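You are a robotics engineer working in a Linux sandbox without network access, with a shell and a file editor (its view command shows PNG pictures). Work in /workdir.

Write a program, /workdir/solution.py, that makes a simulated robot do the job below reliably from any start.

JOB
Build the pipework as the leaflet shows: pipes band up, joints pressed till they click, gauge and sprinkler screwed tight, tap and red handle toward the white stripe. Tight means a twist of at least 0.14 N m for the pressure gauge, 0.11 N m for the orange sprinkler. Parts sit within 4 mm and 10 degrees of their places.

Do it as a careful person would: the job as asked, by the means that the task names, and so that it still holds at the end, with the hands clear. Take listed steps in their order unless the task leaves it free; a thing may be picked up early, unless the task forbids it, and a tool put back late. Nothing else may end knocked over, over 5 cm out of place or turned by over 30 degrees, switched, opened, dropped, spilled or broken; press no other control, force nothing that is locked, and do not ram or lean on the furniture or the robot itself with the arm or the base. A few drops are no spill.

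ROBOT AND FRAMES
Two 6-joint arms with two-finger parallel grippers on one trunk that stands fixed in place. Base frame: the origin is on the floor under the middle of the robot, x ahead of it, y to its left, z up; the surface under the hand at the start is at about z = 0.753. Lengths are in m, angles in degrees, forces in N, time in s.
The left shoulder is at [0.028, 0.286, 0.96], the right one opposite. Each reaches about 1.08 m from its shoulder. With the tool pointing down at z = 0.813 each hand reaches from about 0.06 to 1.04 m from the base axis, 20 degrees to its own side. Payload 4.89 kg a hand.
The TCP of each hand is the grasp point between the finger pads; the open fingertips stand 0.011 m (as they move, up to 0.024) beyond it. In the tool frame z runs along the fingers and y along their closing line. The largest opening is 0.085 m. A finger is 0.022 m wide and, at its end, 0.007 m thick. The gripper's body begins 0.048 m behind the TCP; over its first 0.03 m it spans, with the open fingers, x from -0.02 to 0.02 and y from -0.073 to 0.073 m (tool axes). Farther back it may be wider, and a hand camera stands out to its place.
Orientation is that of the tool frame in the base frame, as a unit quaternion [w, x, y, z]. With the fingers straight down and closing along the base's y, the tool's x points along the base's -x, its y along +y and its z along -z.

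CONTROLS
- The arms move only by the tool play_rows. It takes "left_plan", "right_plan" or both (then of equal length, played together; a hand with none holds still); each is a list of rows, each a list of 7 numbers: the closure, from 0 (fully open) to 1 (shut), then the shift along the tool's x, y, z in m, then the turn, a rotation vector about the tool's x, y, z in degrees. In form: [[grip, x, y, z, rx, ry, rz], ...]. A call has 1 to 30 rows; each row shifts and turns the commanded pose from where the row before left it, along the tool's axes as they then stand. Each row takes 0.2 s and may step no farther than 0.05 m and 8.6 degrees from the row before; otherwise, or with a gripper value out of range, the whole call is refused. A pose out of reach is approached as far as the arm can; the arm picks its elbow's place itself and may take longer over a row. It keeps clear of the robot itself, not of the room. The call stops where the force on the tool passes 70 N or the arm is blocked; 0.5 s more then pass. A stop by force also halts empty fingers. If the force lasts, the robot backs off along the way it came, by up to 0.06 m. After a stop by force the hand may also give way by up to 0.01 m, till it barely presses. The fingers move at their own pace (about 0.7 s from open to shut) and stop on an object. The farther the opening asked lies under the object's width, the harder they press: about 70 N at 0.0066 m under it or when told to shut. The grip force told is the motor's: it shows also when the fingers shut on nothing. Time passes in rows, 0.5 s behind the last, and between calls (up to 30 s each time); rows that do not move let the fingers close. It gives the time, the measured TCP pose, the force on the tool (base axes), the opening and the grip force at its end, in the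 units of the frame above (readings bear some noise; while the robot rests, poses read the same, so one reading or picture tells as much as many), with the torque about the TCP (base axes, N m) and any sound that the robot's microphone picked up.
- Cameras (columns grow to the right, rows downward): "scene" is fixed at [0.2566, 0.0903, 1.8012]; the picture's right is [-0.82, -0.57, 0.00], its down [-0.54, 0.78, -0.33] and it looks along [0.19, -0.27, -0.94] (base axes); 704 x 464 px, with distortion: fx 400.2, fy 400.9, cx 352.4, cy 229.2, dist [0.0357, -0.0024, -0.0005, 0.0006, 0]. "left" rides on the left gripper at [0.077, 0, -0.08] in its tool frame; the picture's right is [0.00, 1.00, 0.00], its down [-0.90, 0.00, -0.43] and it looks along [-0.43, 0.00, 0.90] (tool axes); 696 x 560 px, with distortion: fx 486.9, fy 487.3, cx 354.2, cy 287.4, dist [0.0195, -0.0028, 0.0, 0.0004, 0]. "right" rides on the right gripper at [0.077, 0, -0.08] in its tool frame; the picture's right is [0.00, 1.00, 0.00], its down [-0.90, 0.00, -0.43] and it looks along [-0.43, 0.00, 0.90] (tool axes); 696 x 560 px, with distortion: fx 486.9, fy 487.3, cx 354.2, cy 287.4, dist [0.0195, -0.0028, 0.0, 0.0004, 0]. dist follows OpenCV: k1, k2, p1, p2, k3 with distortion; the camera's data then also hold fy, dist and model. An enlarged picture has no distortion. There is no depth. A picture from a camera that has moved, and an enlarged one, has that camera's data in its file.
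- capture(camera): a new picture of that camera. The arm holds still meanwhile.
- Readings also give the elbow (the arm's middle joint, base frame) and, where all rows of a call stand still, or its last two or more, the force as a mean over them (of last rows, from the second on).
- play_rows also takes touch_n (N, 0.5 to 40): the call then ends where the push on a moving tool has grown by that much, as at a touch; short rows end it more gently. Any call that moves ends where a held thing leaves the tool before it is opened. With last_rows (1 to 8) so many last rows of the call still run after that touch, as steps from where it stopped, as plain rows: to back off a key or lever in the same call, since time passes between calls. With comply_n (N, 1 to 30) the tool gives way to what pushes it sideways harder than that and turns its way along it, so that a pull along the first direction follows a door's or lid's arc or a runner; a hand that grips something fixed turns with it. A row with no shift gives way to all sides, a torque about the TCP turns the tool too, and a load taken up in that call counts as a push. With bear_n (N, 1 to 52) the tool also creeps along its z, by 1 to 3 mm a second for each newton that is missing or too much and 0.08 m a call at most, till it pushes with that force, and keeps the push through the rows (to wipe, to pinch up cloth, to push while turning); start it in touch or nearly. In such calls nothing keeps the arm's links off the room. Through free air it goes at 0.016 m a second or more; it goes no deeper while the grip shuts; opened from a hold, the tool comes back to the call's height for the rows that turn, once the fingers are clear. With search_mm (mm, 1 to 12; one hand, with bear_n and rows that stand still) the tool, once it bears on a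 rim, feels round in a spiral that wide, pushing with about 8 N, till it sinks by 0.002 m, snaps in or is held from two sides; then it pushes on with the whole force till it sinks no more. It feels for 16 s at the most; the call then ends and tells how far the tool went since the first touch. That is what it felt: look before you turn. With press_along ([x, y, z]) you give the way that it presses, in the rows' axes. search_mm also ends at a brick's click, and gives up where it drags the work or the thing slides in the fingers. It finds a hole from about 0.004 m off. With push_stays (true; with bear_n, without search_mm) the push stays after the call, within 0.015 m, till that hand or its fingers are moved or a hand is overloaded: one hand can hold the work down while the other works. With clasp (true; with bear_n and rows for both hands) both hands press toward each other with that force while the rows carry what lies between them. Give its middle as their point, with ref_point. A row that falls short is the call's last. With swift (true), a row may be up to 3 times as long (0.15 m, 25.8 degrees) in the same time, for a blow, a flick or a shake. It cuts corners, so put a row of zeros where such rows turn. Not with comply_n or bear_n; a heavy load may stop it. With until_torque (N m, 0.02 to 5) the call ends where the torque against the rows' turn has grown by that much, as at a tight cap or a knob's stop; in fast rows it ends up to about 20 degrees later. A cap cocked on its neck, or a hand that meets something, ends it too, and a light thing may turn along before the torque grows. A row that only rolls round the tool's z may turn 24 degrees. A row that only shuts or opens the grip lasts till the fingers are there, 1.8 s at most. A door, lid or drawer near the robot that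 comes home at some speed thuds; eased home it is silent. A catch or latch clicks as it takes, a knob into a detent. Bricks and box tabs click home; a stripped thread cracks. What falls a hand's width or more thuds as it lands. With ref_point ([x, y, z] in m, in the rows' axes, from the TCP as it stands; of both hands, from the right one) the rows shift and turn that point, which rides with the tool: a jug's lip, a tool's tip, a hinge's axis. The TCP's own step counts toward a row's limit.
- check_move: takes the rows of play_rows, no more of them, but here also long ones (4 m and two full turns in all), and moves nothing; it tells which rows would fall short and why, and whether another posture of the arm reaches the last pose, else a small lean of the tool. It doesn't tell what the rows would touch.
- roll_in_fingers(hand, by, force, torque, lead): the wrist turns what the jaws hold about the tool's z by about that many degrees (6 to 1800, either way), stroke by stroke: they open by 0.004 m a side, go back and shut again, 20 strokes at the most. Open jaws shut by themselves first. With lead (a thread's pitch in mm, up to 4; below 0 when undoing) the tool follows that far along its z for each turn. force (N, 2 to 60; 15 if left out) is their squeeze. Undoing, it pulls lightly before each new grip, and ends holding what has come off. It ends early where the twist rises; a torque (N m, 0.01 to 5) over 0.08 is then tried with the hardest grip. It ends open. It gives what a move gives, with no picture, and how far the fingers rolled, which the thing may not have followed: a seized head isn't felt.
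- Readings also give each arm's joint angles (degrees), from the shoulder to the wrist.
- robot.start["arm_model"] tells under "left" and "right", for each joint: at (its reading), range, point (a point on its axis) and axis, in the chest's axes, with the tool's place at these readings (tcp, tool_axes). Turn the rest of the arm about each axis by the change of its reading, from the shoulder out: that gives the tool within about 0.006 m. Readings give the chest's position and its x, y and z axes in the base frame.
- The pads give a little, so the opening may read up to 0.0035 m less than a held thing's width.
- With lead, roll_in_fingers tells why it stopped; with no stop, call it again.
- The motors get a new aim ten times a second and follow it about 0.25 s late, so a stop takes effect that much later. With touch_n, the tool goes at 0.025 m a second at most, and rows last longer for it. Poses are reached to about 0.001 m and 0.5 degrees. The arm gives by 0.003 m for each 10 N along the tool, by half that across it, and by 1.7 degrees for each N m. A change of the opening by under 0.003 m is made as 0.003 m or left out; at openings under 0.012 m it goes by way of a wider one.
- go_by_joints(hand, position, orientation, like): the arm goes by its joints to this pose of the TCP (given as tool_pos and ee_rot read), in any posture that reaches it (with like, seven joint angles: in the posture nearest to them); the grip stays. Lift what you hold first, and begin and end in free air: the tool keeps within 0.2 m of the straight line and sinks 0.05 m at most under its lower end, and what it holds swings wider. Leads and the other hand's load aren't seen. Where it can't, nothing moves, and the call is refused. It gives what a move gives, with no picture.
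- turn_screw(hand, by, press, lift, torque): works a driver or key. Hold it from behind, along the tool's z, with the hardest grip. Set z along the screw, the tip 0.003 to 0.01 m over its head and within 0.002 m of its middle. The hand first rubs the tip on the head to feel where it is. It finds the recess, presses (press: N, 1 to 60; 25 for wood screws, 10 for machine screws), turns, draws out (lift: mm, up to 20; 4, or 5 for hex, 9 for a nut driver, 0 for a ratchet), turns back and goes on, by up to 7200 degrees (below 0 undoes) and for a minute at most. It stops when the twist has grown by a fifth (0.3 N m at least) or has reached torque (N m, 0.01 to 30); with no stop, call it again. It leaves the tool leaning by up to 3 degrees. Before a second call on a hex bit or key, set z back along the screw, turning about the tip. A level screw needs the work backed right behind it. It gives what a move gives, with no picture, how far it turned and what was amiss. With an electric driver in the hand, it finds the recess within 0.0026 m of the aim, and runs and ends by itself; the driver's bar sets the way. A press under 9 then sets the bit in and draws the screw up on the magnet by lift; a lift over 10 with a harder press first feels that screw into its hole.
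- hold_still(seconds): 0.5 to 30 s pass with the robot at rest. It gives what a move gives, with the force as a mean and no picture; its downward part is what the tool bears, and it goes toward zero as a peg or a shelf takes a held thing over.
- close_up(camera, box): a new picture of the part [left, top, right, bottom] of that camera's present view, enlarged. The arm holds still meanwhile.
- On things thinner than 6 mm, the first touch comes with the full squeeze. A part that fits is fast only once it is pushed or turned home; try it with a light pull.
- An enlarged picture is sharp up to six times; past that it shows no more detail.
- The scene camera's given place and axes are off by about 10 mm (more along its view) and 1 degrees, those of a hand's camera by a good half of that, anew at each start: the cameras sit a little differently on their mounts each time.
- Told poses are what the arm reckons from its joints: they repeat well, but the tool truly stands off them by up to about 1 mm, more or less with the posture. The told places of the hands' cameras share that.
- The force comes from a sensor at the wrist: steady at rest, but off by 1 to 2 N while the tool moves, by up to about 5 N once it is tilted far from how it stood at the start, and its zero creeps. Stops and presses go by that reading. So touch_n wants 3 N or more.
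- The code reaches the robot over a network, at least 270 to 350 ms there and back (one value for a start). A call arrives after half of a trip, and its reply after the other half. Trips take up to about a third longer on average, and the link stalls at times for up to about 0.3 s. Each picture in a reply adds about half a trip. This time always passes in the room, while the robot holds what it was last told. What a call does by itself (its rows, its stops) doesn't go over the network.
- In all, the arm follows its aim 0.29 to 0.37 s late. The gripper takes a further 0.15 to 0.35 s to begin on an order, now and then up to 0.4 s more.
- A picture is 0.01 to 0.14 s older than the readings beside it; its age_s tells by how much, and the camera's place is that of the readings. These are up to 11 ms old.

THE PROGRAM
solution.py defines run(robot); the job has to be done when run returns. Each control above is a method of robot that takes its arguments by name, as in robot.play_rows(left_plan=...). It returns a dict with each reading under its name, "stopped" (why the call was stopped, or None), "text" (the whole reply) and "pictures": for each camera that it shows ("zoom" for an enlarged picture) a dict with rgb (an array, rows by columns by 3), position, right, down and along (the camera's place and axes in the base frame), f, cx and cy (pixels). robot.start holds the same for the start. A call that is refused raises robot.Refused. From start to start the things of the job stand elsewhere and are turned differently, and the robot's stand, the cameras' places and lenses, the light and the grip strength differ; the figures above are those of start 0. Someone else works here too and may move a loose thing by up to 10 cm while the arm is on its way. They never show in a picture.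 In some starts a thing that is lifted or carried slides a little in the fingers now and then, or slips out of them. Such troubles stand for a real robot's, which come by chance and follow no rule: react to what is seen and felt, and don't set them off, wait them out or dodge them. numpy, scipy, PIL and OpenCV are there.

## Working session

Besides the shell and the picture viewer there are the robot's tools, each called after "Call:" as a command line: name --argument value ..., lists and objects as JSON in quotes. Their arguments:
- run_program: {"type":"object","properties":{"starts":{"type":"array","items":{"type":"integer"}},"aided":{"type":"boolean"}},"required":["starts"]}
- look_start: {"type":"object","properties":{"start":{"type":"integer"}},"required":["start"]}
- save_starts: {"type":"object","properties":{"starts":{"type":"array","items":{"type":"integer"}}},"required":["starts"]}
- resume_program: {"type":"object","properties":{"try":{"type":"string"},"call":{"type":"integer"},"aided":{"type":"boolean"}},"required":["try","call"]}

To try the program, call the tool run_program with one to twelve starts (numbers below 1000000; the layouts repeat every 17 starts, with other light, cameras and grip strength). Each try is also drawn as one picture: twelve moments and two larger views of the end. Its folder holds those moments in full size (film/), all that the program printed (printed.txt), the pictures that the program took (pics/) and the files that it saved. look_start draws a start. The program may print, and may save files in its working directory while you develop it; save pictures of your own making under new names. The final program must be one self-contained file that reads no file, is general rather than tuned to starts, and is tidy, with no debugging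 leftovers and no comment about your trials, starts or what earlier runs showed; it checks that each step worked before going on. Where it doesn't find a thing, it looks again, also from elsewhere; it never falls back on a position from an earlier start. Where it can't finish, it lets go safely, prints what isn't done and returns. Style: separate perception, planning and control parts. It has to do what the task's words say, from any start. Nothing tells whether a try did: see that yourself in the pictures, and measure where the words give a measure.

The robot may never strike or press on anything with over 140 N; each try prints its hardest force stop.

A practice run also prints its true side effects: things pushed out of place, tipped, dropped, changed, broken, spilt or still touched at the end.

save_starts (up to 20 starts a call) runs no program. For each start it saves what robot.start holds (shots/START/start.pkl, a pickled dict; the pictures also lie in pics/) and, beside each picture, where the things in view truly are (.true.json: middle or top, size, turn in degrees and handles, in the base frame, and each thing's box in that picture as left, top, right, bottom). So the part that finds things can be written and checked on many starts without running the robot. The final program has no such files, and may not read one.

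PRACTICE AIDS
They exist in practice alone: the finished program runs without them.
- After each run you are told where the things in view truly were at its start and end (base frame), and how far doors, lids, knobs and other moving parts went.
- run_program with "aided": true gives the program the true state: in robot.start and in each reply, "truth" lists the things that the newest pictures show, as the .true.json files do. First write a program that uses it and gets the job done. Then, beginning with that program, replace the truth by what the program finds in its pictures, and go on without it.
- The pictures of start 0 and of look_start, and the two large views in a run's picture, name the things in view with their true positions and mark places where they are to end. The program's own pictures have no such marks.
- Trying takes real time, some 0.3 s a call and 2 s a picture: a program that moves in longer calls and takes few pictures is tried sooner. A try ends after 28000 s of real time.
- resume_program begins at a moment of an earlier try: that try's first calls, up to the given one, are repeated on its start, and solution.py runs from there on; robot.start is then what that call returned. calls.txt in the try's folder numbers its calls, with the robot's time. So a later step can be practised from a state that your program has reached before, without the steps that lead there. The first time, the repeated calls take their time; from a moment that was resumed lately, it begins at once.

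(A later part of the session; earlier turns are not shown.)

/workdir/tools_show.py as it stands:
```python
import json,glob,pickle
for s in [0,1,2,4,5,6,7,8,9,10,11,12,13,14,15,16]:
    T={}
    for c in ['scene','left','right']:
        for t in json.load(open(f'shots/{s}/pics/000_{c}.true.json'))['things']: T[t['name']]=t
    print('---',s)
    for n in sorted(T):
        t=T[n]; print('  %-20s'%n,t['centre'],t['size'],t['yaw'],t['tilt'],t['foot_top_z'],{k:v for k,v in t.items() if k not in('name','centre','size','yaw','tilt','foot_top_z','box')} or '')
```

View /workdir/v/sc0.jpg

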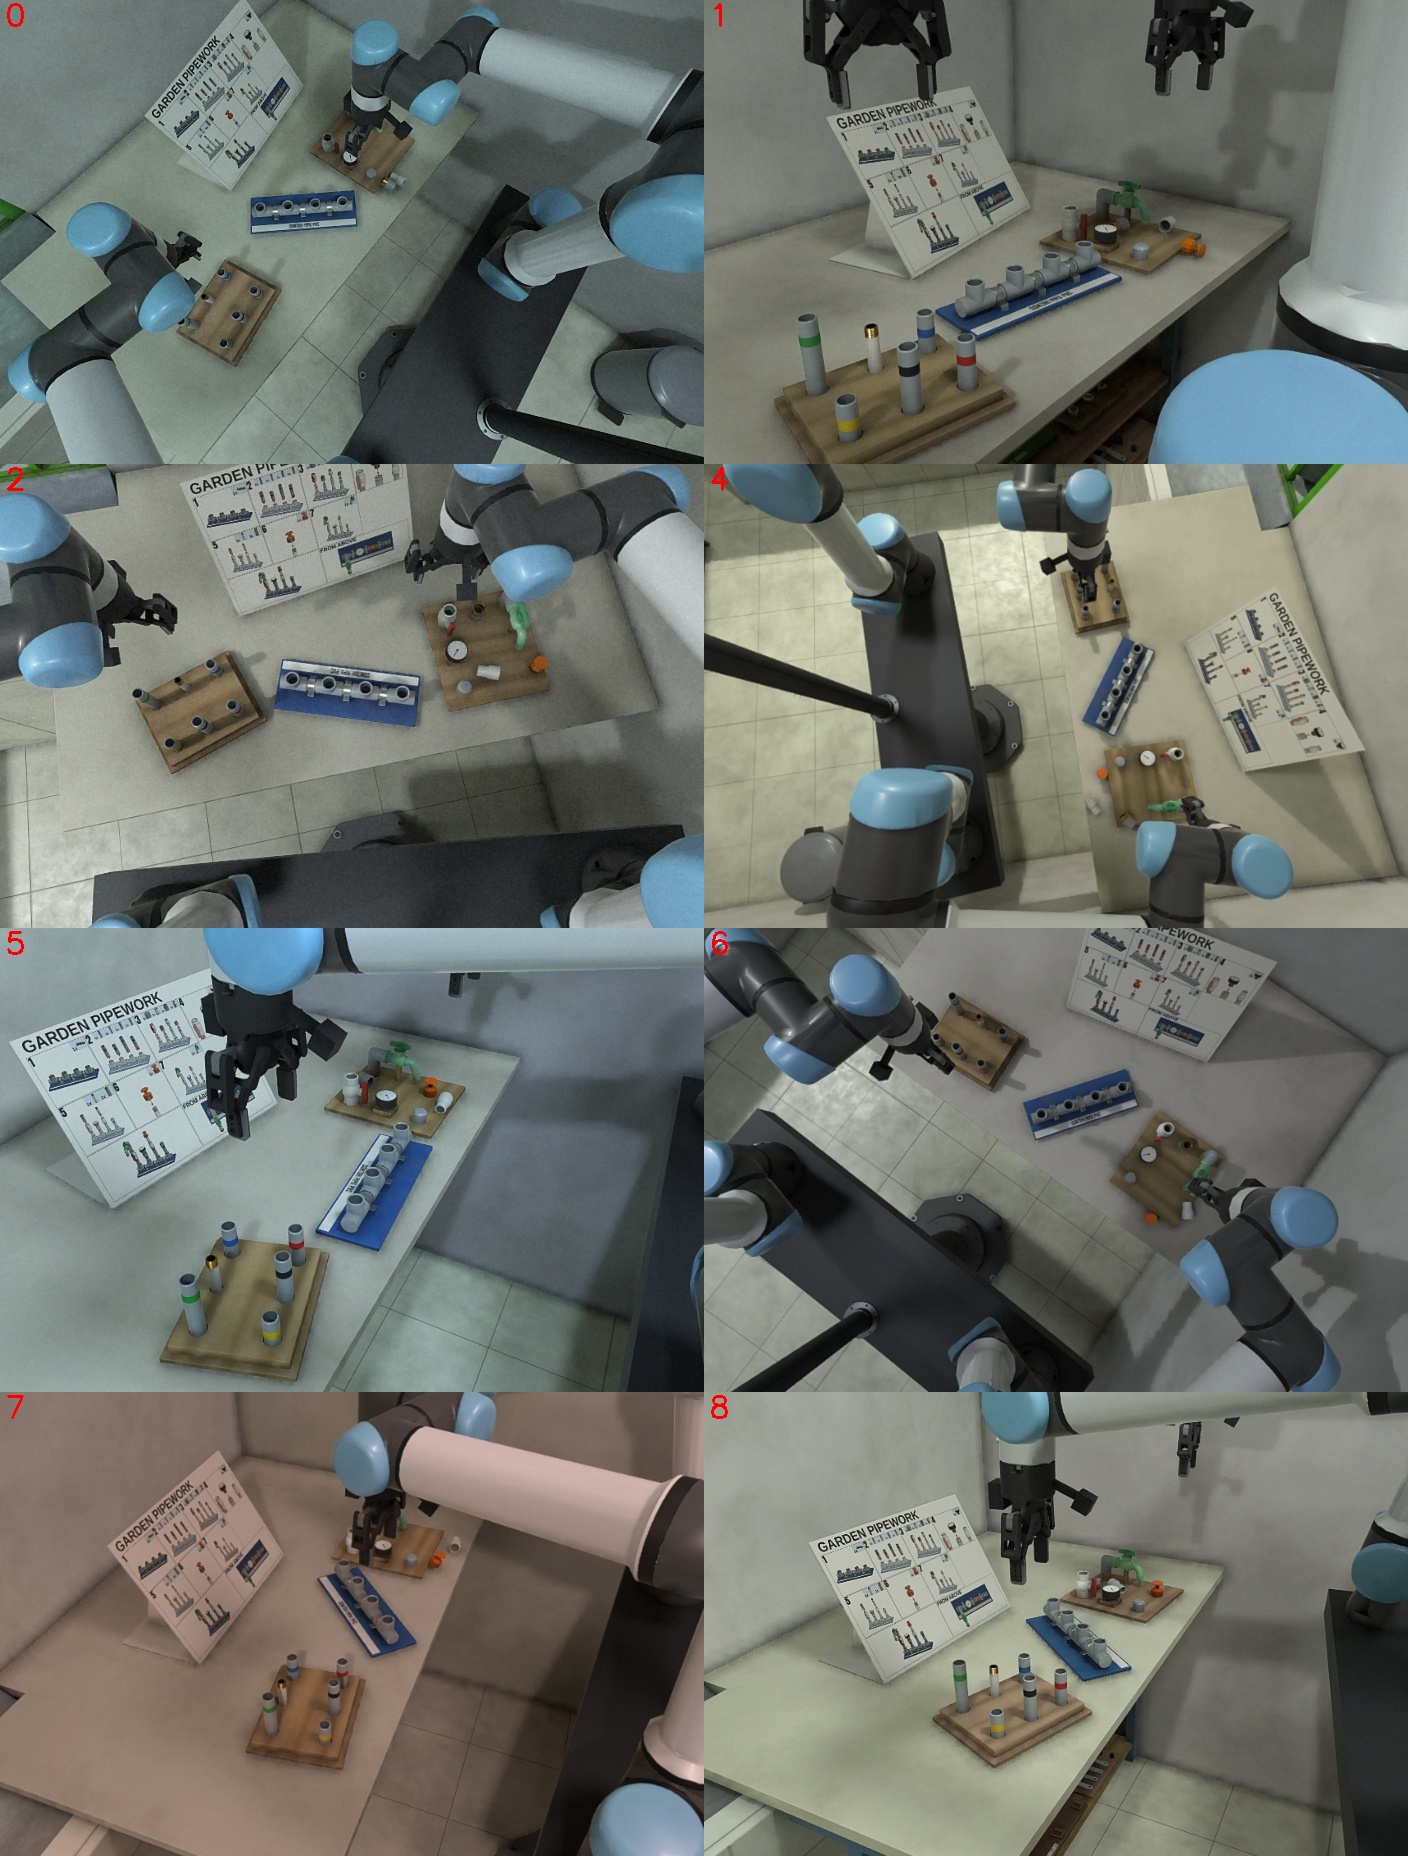

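```bash
cd /workdir; python3 tools_show.py | grep -E "^---|sprink|socket|reducer|header|board|tap"; cat > solution.py <<'E'
import numpy as np
def run(robot):
    r=robot.close_up(camera='scene',box=[110,80,330,280])
    print(r['text'])
    print({k:v for k,v in r['pictures']['zoom'].items() if k!='rgb'}, r['pictures']['zoom']['rgb'].shape)
    for b in ([120,90,230,190],[200,80,310,180],[150,170,260,280],[220,150,330,260]):
        r=robot.close_up(camera='scene',box=b)
E
```

```text
--- 0
  elbow tap            [0.613, -0.513, 0.817] [0.03, 0.126, 0.081] -92.0 1 [0.776, 0.859] 
  fittings board       [0.579, -0.447, 0.778] [0.22, 0.24, 0.05] -91.0 0 [0.753, 0.802] 
  orange sprinkler     [0.506, -0.54, 0.782] [0.03, 0.03, 0.036] 158.0 0 [0.764, 0.8] 
  pipe board           [0.592, 0.159, 0.766] [0.22, 0.18, 0.027] -84.0 0 [0.753, 0.78] 
  pipe header          [0.599, -0.173, 0.784] [0.3, 0.11, 0.063] -141.0 0 [0.753, 0.816] 
  threaded socket      [0.444, -0.379, 0.772] [0.031, 0.03, 0.038] 97.0 71 [0.751, 0.793] 
  white reducer        [0.43, -0.41, 0.767] [0.029, 0.028, 0.044] 89.0 97 [0.746, 0.788] 
--- 1
  elbow tap            [0.798, -0.232, 0.811] [0.03, 0.126, 0.081] -75.0 1 [0.77, 0.853] 
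  fittings board       [0.747, -0.179, 0.772] [0.22, 0.24, 0.05] -75.0 0 [0.747, 0.796] 
  orange sprinkler     [0.614, -0.236, 0.762] [0.03, 0.03, 0.036] 100.0 93 [0.741, 0.782] 
  pipe board           [0.542, 0.401, 0.76] [0.22, 0.18, 0.027] -91.0 0 [0.747, 0.774] 
  pipe header          [0.665, 0.102, 0.778] [0.3, 0.11, 0.063] -87.0 0 [0.747, 0.81] 
  threaded socket      [0.763, -0.185, 0.773] [0.031, 0.03, 0.038] 180.0 90 [0.758, 0.788] 
  white reducer        [0.716, -0.277, 0.771] [0.029, 0.028, 0.044] 25.0 97 [0.755, 0.788] 
--- 2
  elbow tap            [0.6, -0.308, 0.821] [0.03, 0.126, 0.081] -82.0 1 [0.779, 0.862] 
  fittings board       [0.555, -0.249, 0.781] [0.22, 0.24, 0.05] -82.0 0 [0.756, 0.805] 
  orange sprinkler     [0.501, -0.349, 0.785] [0.03, 0.03, 0.036] 157.0 0 [0.767, 0.803] 
  pipe board           [0.47, 0.365, 0.769] [0.22, 0.18, 0.027] -65.0 0 [0.756, 0.783] 
  pipe header          [0.482, 0.054, 0.787] [0.3, 0.11, 0.063] 78.0 0 [0.756, 0.819] 
  threaded socket      [0.63, -0.239, 0.786] [0.031, 0.03, 0.038] -82.0 0 [0.767, 0.805] 
  white reducer        [0.496, -0.244, 0.78] [0.029, 0.028, 0.044] 165.0 97 [0.764, 0.797] 
--- 4
  elbow tap            [0.667, -0.454, 0.819] [0.03, 0.126, 0.081] -95.0 1 [0.778, 0.861] 
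  fittings board       [0.637, -0.386, 0.779] [0.22, 0.24, 0.05] -95.0 0 [0.754, 0.804] 
  orange sprinkler     [0.503, -0.33, 0.772] [0.03, 0.03, 0.036] -108.0 0 [0.754, 0.79] 
  pipe board           [0.62, 0.221, 0.768] [0.22, 0.18, 0.027] -90.0 0 [0.754, 0.781] 
  pipe header          [0.621, -0.085, 0.786] [0.3, 0.11, 0.063] 50.0 0 [0.754, 0.817] 
  threaded socket      [0.54, -0.47, 0.781] [0.031, 0.03, 0.038] -151.0 90 [0.765, 0.796] 
  white reducer        [0.456, -0.413, 0.768] [0.029, 0.028, 0.044] -162.0 97 [0.749, 0.788] 
--- 5
  elbow tap            [0.732, -0.293, 0.823] [0.03, 0.126, 0.081] -89.0 1 [0.781, 0.864] 
  fittings board       [0.695, -0.228, 0.783] [0.22, 0.24, 0.05] -89.0 0 [0.758, 0.808] 
  orange sprinkler     [0.635, -0.268, 0.787] [0.03, 0.03, 0.036] -76.0 0 [0.769, 0.805] 
  pipe board           [0.643, 0.382, 0.772] [0.22, 0.18, 0.027] -71.0 0 [0.758, 0.785] 
  pipe header          [0.598, 0.061, 0.79] [0.3, 0.11, 0.063] 95.0 0 [0.758, 0.821] 
  threaded socket      [0.779, -0.235, 0.784] [0.031, 0.03, 0.038] 79.0 90 [0.769, 0.799] 
  white reducer        [0.588, -0.225, 0.783] [0.029, 0.028, 0.044] -176.0 97 [0.766, 0.799] 
--- 6
  elbow tap            [0.744, -0.454, 0.819] [0.03, 0.126, 0.081] -87.0 1 [0.778, 0.861] 
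  fittings board       [0.705, -0.391, 0.779] [0.22, 0.24, 0.05] -87.0 0 [0.754, 0.804] 
  orange sprinkler     [0.569, -0.433, 0.772] [0.03, 0.03, 0.036] -171.0 0 [0.754, 0.79] 
  pipe board           [0.651, 0.239, 0.768] [0.22, 0.18, 0.027] -83.0 0 [0.754, 0.781] 
  pipe header          [0.699, -0.097, 0.786] [0.3, 0.11, 0.063] -33.0 0 [0.754, 0.817] 
  threaded socket      [0.78, -0.387, 0.784] [0.031, 0.03, 0.038] -87.0 0 [0.765, 0.803] 
  white reducer        [0.645, -0.496, 0.779] [0.029, 0.028, 0.044] 127.0 97 [0.762, 0.796] 
--- 7
  elbow tap            [0.769, -0.388, 0.812] [0.03, 0.126, 0.081] -83.0 1 [0.77, 0.853] 
  fittings board       [0.726, -0.328, 0.772] [0.22, 0.24, 0.05] -83.0 0 [0.747, 0.796] 
  orange sprinkler     [0.583, -0.305, 0.769] [0.03, 0.03, 0.036] 18.0 25 [0.746, 0.792] 
  pipe board           [0.621, 0.267, 0.76] [0.22, 0.18, 0.027] -75.0 0 [0.747, 0.774] 
  pipe header          [0.667, -0.063, 0.778] [0.3, 0.11, 0.063] 142.0 0 [0.747, 0.81] 
  threaded socket      [0.8, -0.319, 0.777] [0.031, 0.03, 0.038] -83.0 0 [0.758, 0.796] 
  white reducer        [0.57, -0.401, 0.761] [0.029, 0.028, 0.044] -152.0 97 [0.739, 0.783] 
--- 8
  elbow tap            [0.66, -0.552, 0.807] [0.03, 0.126, 0.081] -104.0 1 [0.766, 0.849] 
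  fittings board       [0.641, -0.481, 0.767] [0.22, 0.24, 0.05] -104.0 0 [0.742, 0.792] 
  orange sprinkler     [0.557, -0.496, 0.771] [0.03, 0.03, 0.036] -125.0 0 [0.753, 0.789] 
  pipe board           [0.697, 0.103, 0.756] [0.22, 0.18, 0.027] -119.0 0 [0.742, 0.769] 
  pipe header          [0.678, -0.198, 0.774] [0.3, 0.11, 0.063] -46.0 0 [0.742, 0.805] 
  threaded socket      [0.721, -0.487, 0.769] [0.031, 0.03, 0.038] 97.0 90 [0.753, 0.784] 
  white reducer        [0.658, -0.489, 0.767] [0.029, 0.028, 0.044] -123.0 97 [0.75, 0.784] 
--- 9
  elbow tap            [0.702, -0.201, 0.811] [0.03, 0.126, 0.081] -78.0 1 [0.77, 0.853] 
  fittings board       [0.653, -0.145, 0.771] [0.22, 0.24, 0.05] -78.0 0 [0.747, 0.796] 
  orange sprinkler     [0.555, -0.246, 0.776] [0.03, 0.03, 0.036] 101.0 0 [0.758, 0.794] 
  pipe board           [0.483, 0.472, 0.76] [0.22, 0.18, 0.027] -75.0 0 [0.747, 0.774] 
  pipe header          [0.571, 0.139, 0.778] [0.3, 0.11, 0.063] -61.0 0 [0.747, 0.81] 
  threaded socket      [0.708, -0.128, 0.773] [0.031, 0.03, 0.038] -29.0 90 [0.758, 0.788] 
  white reducer        [0.597, -0.16, 0.771] [0.029, 0.028, 0.044] 45.0 97 [0.755, 0.788] 
--- 10
  elbow tap            [0.663, -0.204, 0.809] [0.03, 0.126, 0.081] -78.0 1 [0.767, 0.851] 
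  fittings board       [0.615, -0.148, 0.769] [0.22, 0.24, 0.05] -78.0 0 [0.744, 0.794] 
  orange sprinkler     [0.459, -0.217, 0.759] [0.03, 0.03, 0.036] 88.0 93 [0.737, 0.781] 
  pipe board           [0.467, 0.4, 0.758] [0.22, 0.18, 0.027] -78.0 0 [0.744, 0.771] 
  pipe header          [0.583, 0.145, 0.776] [0.3, 0.11, 0.063] 176.0 0 [0.744, 0.807] 
  threaded socket      [0.676, -0.12, 0.77] [0.031, 0.03, 0.038] -173.0 90 [0.755, 0.785] 
  white reducer        [0.63, -0.285, 0.758] [0.029, 0.028, 0.044] -7.0 97 [0.736, 0.781] 
--- 11
  elbow tap            [0.714, -0.252, 0.818] [0.03, 0.126, 0.081] -78.0 1 [0.777, 0.86] 
  fittings board       [0.666, -0.196, 0.778] [0.22, 0.24, 0.05] -78.0 0 [0.753, 0.803] 
  orange sprinkler     [0.513, -0.287, 0.768] [0.03, 0.03, 0.036] -81.0 93 [0.751, 0.786] 
  pipe board           [0.535, 0.391, 0.767] [0.22, 0.18, 0.027] -71.0 0 [0.753, 0.78] 
  pipe header          [0.625, 0.101, 0.785] [0.3, 0.11, 0.063] 153.0 0 [0.753, 0.816] 
  threaded socket      [0.529, -0.219, 0.773] [0.031, 0.03, 0.038] 118.0 73 [0.752, 0.793] 
  white reducer        [0.588, -0.211, 0.778] [0.029, 0.028, 0.044] -144.0 97 [0.761, 0.795] 
--- 12
  elbow tap            [0.716, -0.312, 0.817] [0.03, 0.126, 0.081] -81.0 1 [0.775, 0.858] 
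  fittings board       [0.67, -0.254, 0.777] [0.22, 0.24, 0.05] -80.0 0 [0.752, 0.801] 
  orange sprinkler     [0.534, -0.264, 0.77] [0.03, 0.03, 0.036] 119.0 0 [0.752, 0.788] 
  pipe board           [0.52, 0.281, 0.765] [0.22, 0.18, 0.027] -75.0 0 [0.752, 0.779] 
  pipe header          [0.629, 0.03, 0.783] [0.3, 0.11, 0.063] 14.0 0 [0.752, 0.815] 
  threaded socket      [0.737, -0.257, 0.778] [0.031, 0.03, 0.038] -61.0 90 [0.763, 0.793] 
  white reducer        [0.591, -0.335, 0.776] [0.029, 0.028, 0.044] 170.0 97 [0.76, 0.793] 
--- 13
  elbow tap            [0.756, -0.182, 0.819] [0.03, 0.126, 0.081] -80.0 1 [0.778, 0.861] 
  fittings board       [0.71, -0.124, 0.779] [0.22, 0.24, 0.05] -80.0 0 [0.754, 0.804] 
  orange sprinkler     [0.697, -0.13, 0.783] [0.03, 0.03, 0.036] 156.0 0 [0.765, 0.801] 
  pipe board           [0.598, 0.41, 0.768] [0.22, 0.18, 0.027] -84.0 0 [0.754, 0.781] 
  pipe header          [0.648, 0.175, 0.786] [0.3, 0.11, 0.063] -6.0 0 [0.754, 0.817] 
  threaded socket      [0.621, -0.114, 0.781] [0.031, 0.03, 0.038] -87.0 90 [0.765, 0.796] 
  white reducer        [0.63, -0.198, 0.779] [0.029, 0.028, 0.044] -50.0 97 [0.762, 0.796] 
--- 14
  elbow tap            [0.683, -0.252, 0.822] [0.03, 0.126, 0.081] -82.0 1 [0.78, 0.864] 
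  fittings board       [0.638, -0.192, 0.782] [0.22, 0.24, 0.05] -82.0 0 [0.757, 0.807] 
  orange sprinkler     [0.478, -0.29, 0.772] [0.03, 0.03, 0.036] 100.0 93 [0.751, 0.793] 
  pipe board           [0.619, 0.34, 0.771] [0.22, 0.18, 0.027] -74.0 0 [0.757, 0.784] 
  pipe header          [0.664, 0.04, 0.789] [0.3, 0.11, 0.063] 14.0 0 [0.757, 0.82] 
  threaded socket      [0.591, -0.3, 0.783] [0.031, 0.03, 0.038] -37.0 90 [0.768, 0.798] 
  white reducer        [0.656, -0.178, 0.782] [0.029, 0.028, 0.044] 172.0 97 [0.765, 0.798] 
--- 15
  elbow tap            [0.732, -0.196, 0.819] [0.03, 0.126, 0.081] -76.0 1 [0.778, 0.861] 
  fittings board       [0.681, -0.141, 0.78] [0.22, 0.24, 0.05] -76.0 0 [0.755, 0.804] 
  orange sprinkler     [0.503, -0.144, 0.769] [0.03, 0.03, 0.036] -65.0 93 [0.747, 0.791] 
  pipe board           [0.534, 0.443, 0.768] [0.22, 0.18, 0.027] -57.0 0 [0.755, 0.782] 
  pipe header          [0.607, 0.129, 0.786] [0.3, 0.11, 0.063] 172.0 0 [0.755, 0.818] 
  threaded socket      [0.759, -0.111, 0.781] [0.031, 0.03, 0.038] 103.0 90 [0.766, 0.796] 
  white reducer        [0.716, -0.118, 0.779] [0.029, 0.028, 0.044] -79.0 97 [0.763, 0.796] 
--- 16
  elbow tap            [0.702, -0.298, 0.813] [0.03, 0.126, 0.081] -86.0 1 [0.772, 0.855] 
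  fittings board       [0.661, -0.236, 0.773] [0.22, 0.24, 0.05] -86.0 0 [0.749, 0.798] 
  orange sprinkler     [0.662, -0.227, 0.778] [0.03, 0.03, 0.036] 150.0 0 [0.76, 0.796] 
  pipe board           [0.561, 0.4, 0.762] [0.22, 0.18, 0.027] -94.0 0 [0.749, 0.776] 
  pipe header          [0.646, 0.101, 0.78] [0.3, 0.11, 0.063] -138.0 0 [0.749, 0.812] 
  threaded socket      [0.522, -0.206, 0.764] [0.031, 0.03, 0.038] 10.0 90 [0.749, 0.779] 
  white reducer        [0.483, -0.3, 0.763] [0.029, 0.028, 0.044] 150.0 97 [0.743, 0.783] 
```

Call:
run_program --starts '[1]' --aided true

```text
start 1: the program ran to its end; ended at 2 s after 5 calls; force stops 0; side effects: none; picture: runs/002_start1/film.png
truly, at the start (base frame, m): pipe header middle [0.665, 0.102, 0.778], turned -87.0 degrees; red-banded pipe middle [0.491, 0.332, 0.798], turned -91.0 degrees; white stop valve middle [0.792, -0.094, 0.791], turned -75.0 degrees; yellow-banded pipe middle [0.493, 0.472, 0.788], turned -91.0 degrees; elbow tap middle [0.798, -0.232, 0.811], turned -75.0 degrees; blue-banded pipe middle [0.591, 0.33, 0.793], turned -91.0 degrees; threaded socket middle [0.763, -0.185, 0.773], turned 180.0 degrees; pressure gauge middle [0.724, -0.112, 0.778], turned -75.0 degrees; green-banded pipe middle [0.593, 0.47, 0.813], turned -91.0 degrees; white reducer middle [0.716, -0.277, 0.771], turned 25.0 degrees; thin riser pipe middle [0.592, 0.4, 0.795], turned -91.0 degrees; orange sprinkler middle [0.614, -0.236, 0.762], turned 100.0 degrees; black-banded pipe middle [0.492, 0.402, 0.805], turned -91.0 degrees; pipe end cap middle [0.652, -0.131, 0.771], turned -75.0 degrees; pipe board middle [0.542, 0.401, 0.76], turned -91.0 degrees; fittings board middle [0.747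, -0.179, 0.772], turned -75.0 degrees
truly, at the end (base frame, m): pipe header middle [0.665, 0.102, 0.778], turned -87.0 degrees; red-banded pipe middle [0.491, 0.332, 0.798], turned -91.0 degrees; white stop valve middle [0.792, -0.094, 0.791], turned -75.0 degrees; yellow-banded pipe middle [0.493, 0.472, 0.788], turned -91.0 degrees; elbow tap middle [0.798, -0.232, 0.811], turned -75.0 degrees; blue-banded pipe middle [0.591, 0.33, 0.793], turned -91.0 degrees; threaded socket middle [0.763, -0.185, 0.773], turned 180.0 degrees; pressure gauge middle [0.724, -0.112, 0.778], turned -75.0 degrees; green-banded pipe middle [0.593, 0.47, 0.813], turned -91.0 degrees; white reducer middle [0.716, -0.277, 0.771], turned 25.0 degrees; thin riser pipe middle [0.592, 0.4, 0.795], turned -91.0 degrees; orange sprinkler middle [0.614, -0.236, 0.762], turned 100.0 degrees; black-banded pipe middle [0.492, 0.402, 0.805], turned -91.0 degrees; pipe end cap middle [0.652, -0.131, 0.771], turned -75.0 degrees; pipe board middle [0.542, 0.401, 0.76], turned -91.0 degrees; fittings board middle [0.747, -0.179, 0.772], turned -75.0 degrees
2.31 times; it has an f, cx and cy of its own
{'position': array([-0.0478,  0.6541,  1.1982]), 'right': array([-0.6422, -0.7665,  0.    ]), 'down': array([-0.2816,  0.2359, -0.9301]), 'along': array([ 0.713 , -0.5973, -0.3673]), 'f': 1437.9, 'cx': 656.8, 'cy': 343.5, 'age_s': 0.032} (461, 704, 3)
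```

```bash
cd /workdir; ls -R runs/002_start1; cat runs/002_start1/printed.txt runs/002_start1/calls.txt
```

```text
runs/002_start1:
calls.txt
film
film.png
pics
printed.txt
solution.py

runs/002_start1/film:
00_0s.png
01_0s.png
02_0s.png
03_0s.png
04_0s.png
05_0s.png
06_2s.png
07_2s.png
08_2s.png
09_2s.png
10_2s.png
11_2s.png

runs/002_start1/pics:
000_left.json
000_left.png
000_right.json
000_right.png
000_scene.json
000_scene.png
001_zoom.json
001_zoom.png
002_zoom.json
002_zoom.png
003_zoom.json
003_zoom.png
004_zoom.json
004_zoom.png
005_zoom.json
005_zoom.png
2.31 times; it has an f, cx and cy of its own
{'position': array([-0.0478,  0.6541,  1.1982]), 'right': array([-0.6422, -0.7665,  0.    ]), 'down': array([-0.2816,  0.2359, -0.9301]), 'along': array([ 0.713 , -0.5973, -0.3673]), 'f': 1437.9, 'cx': 656.8, 'cy': 343.5, 'age_s': 0.032} (461, 704, 3)
1 0.2 s close_up
2 0.7 s close_up
3 1.2 s close_up
4 1.7 s close_up
5 2.2 s close_up
```

View /workdir/runs/002_start1/film.png

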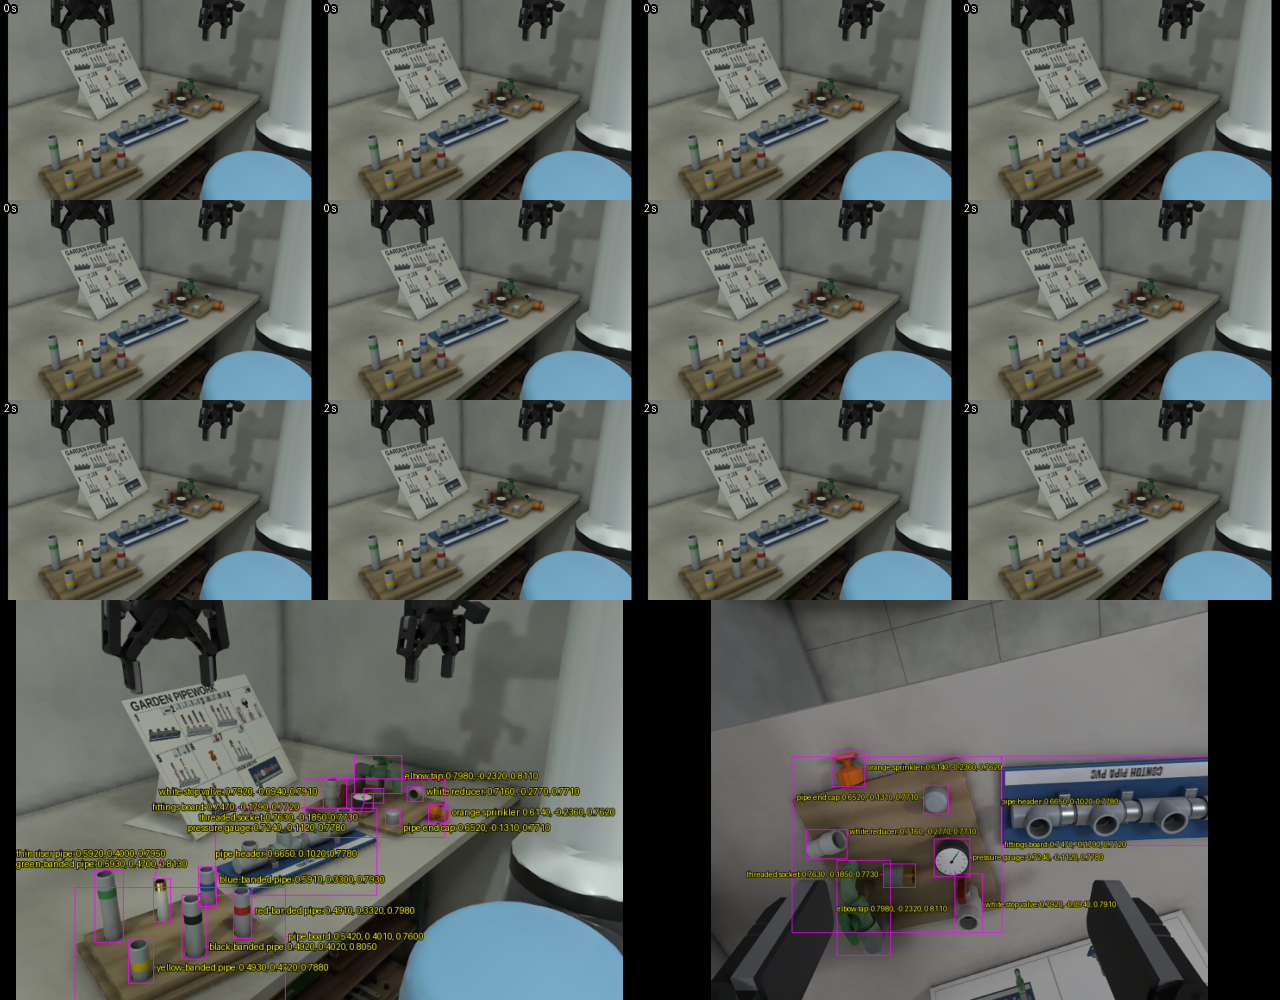

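```bash
cd /workdir; cat > mont.py <<'E'
import sys,cv2,numpy as np
# usage: mont.py out cols scale files...
out,cols,sc=sys.argv[1],int(sys.argv[2]),float(sys.argv[3])
ims=[]
for f in sys.argv[4:]:
    i=cv2.imread(f); i=cv2.resize(i,None,fx=sc,fy=sc,interpolation=cv2.INTER_AREA if sc<1 else cv2.INTER_CUBIC)
    cv2.putText(i,'/'.join(f.replace('/pics','').replace('/film','').split('/')[-2:])[:-4],(3,14),0,.45,(0,0,255),1); ims.append(i)
h=max(i.shape[0] for i in ims);w=max(i.shape[1] for i in ims)
R=(len(ims)+cols-1)//cols
M=np.zeros((R*h,cols*w,3),np.uint8)
for k,i in enumerate(ims): M[k//cols*h:k//cols*h+i.shape[0],k%cols*w:k%cols*w+i.shape[1]]=i
cv2.imwrite(out,M)
E
python3 mont.py v/a.jpg 2 1 runs/002_start1/pics/00[2-5]_zoom.png
```

```text
(no output)
```

View /workdir/v/a.jpg

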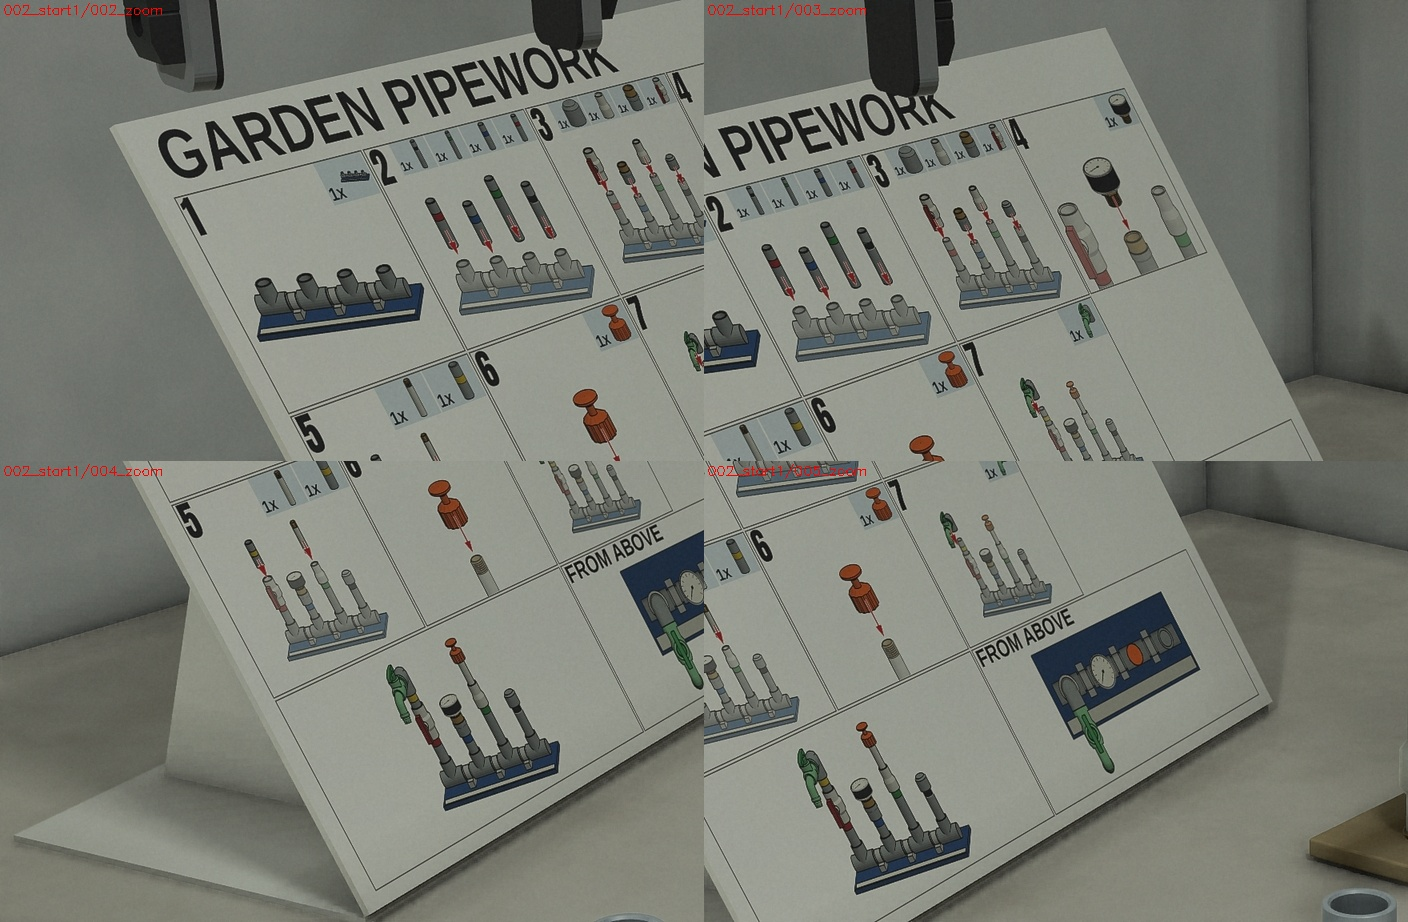

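```bash
cd /workdir; python3 mont.py v/a.jpg 2 1 shots/{9,10,11,12,13,14,15,16}/pics/000_scene.png
cat > base.py <<'E'
import numpy as np, time, pickle, os, cv2
from scipy.spatial.transform import Rotation as Rot, Slerp
def q2R(q): return Rot.from_quat([q[1],q[2],q[3],q[0]]).as_matrix()
def R2q(R):
    q=Rot.from_matrix(R).as_quat(); return [float(q[3]),float(q[0]),float(q[1]),float(q[2])]
DOWN=np.diag([-1.,1,-1])
def Rz(a): return Rot.from_euler('z',a,degrees=True).as_matrix()
def Ry(a): return Rot.from_euler('y',a,degrees=True).as_matrix()
def Rx(a): return Rot.from_euler('x',a,degrees=True).as_matrix()
def down(yaw,tilt=0): return Rz(yaw)@DOWN@Ry(tilt)
class Arm:
    def __init__(s,robot,side):
        s.robot=robot;s.side=side;s.take(robot.start);s.grip=0.0 if s.w>0.08 else (1.0 if s.ff>30 else 1-s.w/0.085)
    def take(s,r):
        s.r=r
        if s.side+'_tool_pos' in r:
            s.p=np.array(r[s.side+'_tool_pos']);s.R=q2R(r[s.side+'_ee_rot']);s.w=r[s.side+'_width'];s.f=np.array(r[s.side+'_force']);s.ff=r[s.side+'_finger_force']
        return r
    def rows(s,p,R=None,step=0.04,turn=8):
        R=s.R if R is None else R;p=np.array(p,float)
        rv=Rot.from_matrix(s.R.T@R).as_rotvec(degrees=True)
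        n=int(max(1,np.ceil(np.linalg.norm(p-s.p)/step),np.ceil(np.linalg.norm(rv)/turn)))
        out=[];Rc=s.R
        for i in range(n):
            out.append([s.grip,*map(float,Rc.T@(p-s.p)/n),*map(float,rv/n)]);Rc=Rc@Rot.from_rotvec(rv/n,degrees=True).as_matrix()
        return out
    def play(s,rows,**k): return s.take(s.robot.play_rows(**{s.side+'_plan':rows},**k))
    def move(s,p,R=None,step=0.04,turn=8,**k):
        rows=s.rows(p,R,step,turn)
        for i in range(0,len(rows),30):
            r=s.play(rows[i:i+30],**k)
            if r['stopped']: print('STOP',r['stopped']);break
        return r
    def setw(s,w,n=1):
        s.grip=float(np.clip(1-w/0.085,0,1)); return s.play([[s.grip,0,0,0,0,0,0]]*n)
    def still(s,n,**k): return s.play([[s.grip,0,0,0,0,0,0]]*n,**k)
    def say(s,tag=''):
        r=s.r; other='right' if s.side=='left' else 'left'
        print(tag,'|',' ; '.join(l.replace(s.side+'_','') for l in r['text'].split('\n') if not l.startswith((other+'_','chest',s.side+'_elbow'))))
    def cam_to(s,c,yaw,tilt,**k):
        R=down(yaw,tilt); return s.move(np.array(c)-R@np.array([0.077,0,-0.08]),R,**k)
    def look(s,target,dist,yaw,tilt):
        R=down(yaw,tilt); return s.cam_to(np.array(target)-dist*R@np.array([-.43,0,.903]),yaw,tilt)
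def truth(r):
    T=r['truth']
    if isinstance(T,dict) and 'things' in T: T=T['things']
    if isinstance(T,dict): T=[t for v in T.values() for t in (v['things'] if isinstance(v,dict) else v)]
    return {t['name']:t for t in T}
E
cat base.py > solution.py; cat >> solution.py <<'E'
def run(robot):
    print(os.getcwd(), os.cpu_count(), [m for m in dir(robot) if not m.startswith('_')])
    print(str(robot.start['truth'])[:600])
    T=truth(robot.start)
    L=Arm(robot,'left');R=Arm(robot,'right')
    t=time.time()
    r=L.move([0.45,0.45,1.15]);print(time.time()-t,r.keys(),r['pictures'].keys());print(r['text'])
    t=time.time()
    r=robot.capture(camera='left');print(time.time()-t,r.keys());print(r['text'])
    for tilt in (0,25):
        R.look(T['fittings board']['centre'],0.35,0,tilt);R.say()
        robot.capture(camera='right')
    R.look(T['pipe header']['centre'],0.3,0,25);R.say()
    robot.capture(camera='right')
    t=time.time()
    r=robot.close_up(camera='right',box=[200,150,500,400]);print(time.time()-t,r.keys());print(r['text'])
    r=robot.check_move(right_plan=[[0,0,0,0,0,0,170],[0,0,0,0,0,0,100]]);print(r)
    r=robot.check_move(right_plan=[[0,0,0,0,0,0,-100]]);print(r)
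    r=robot.hold_still(seconds=1);print(r['text'])
E
```

```text
(no output)
```

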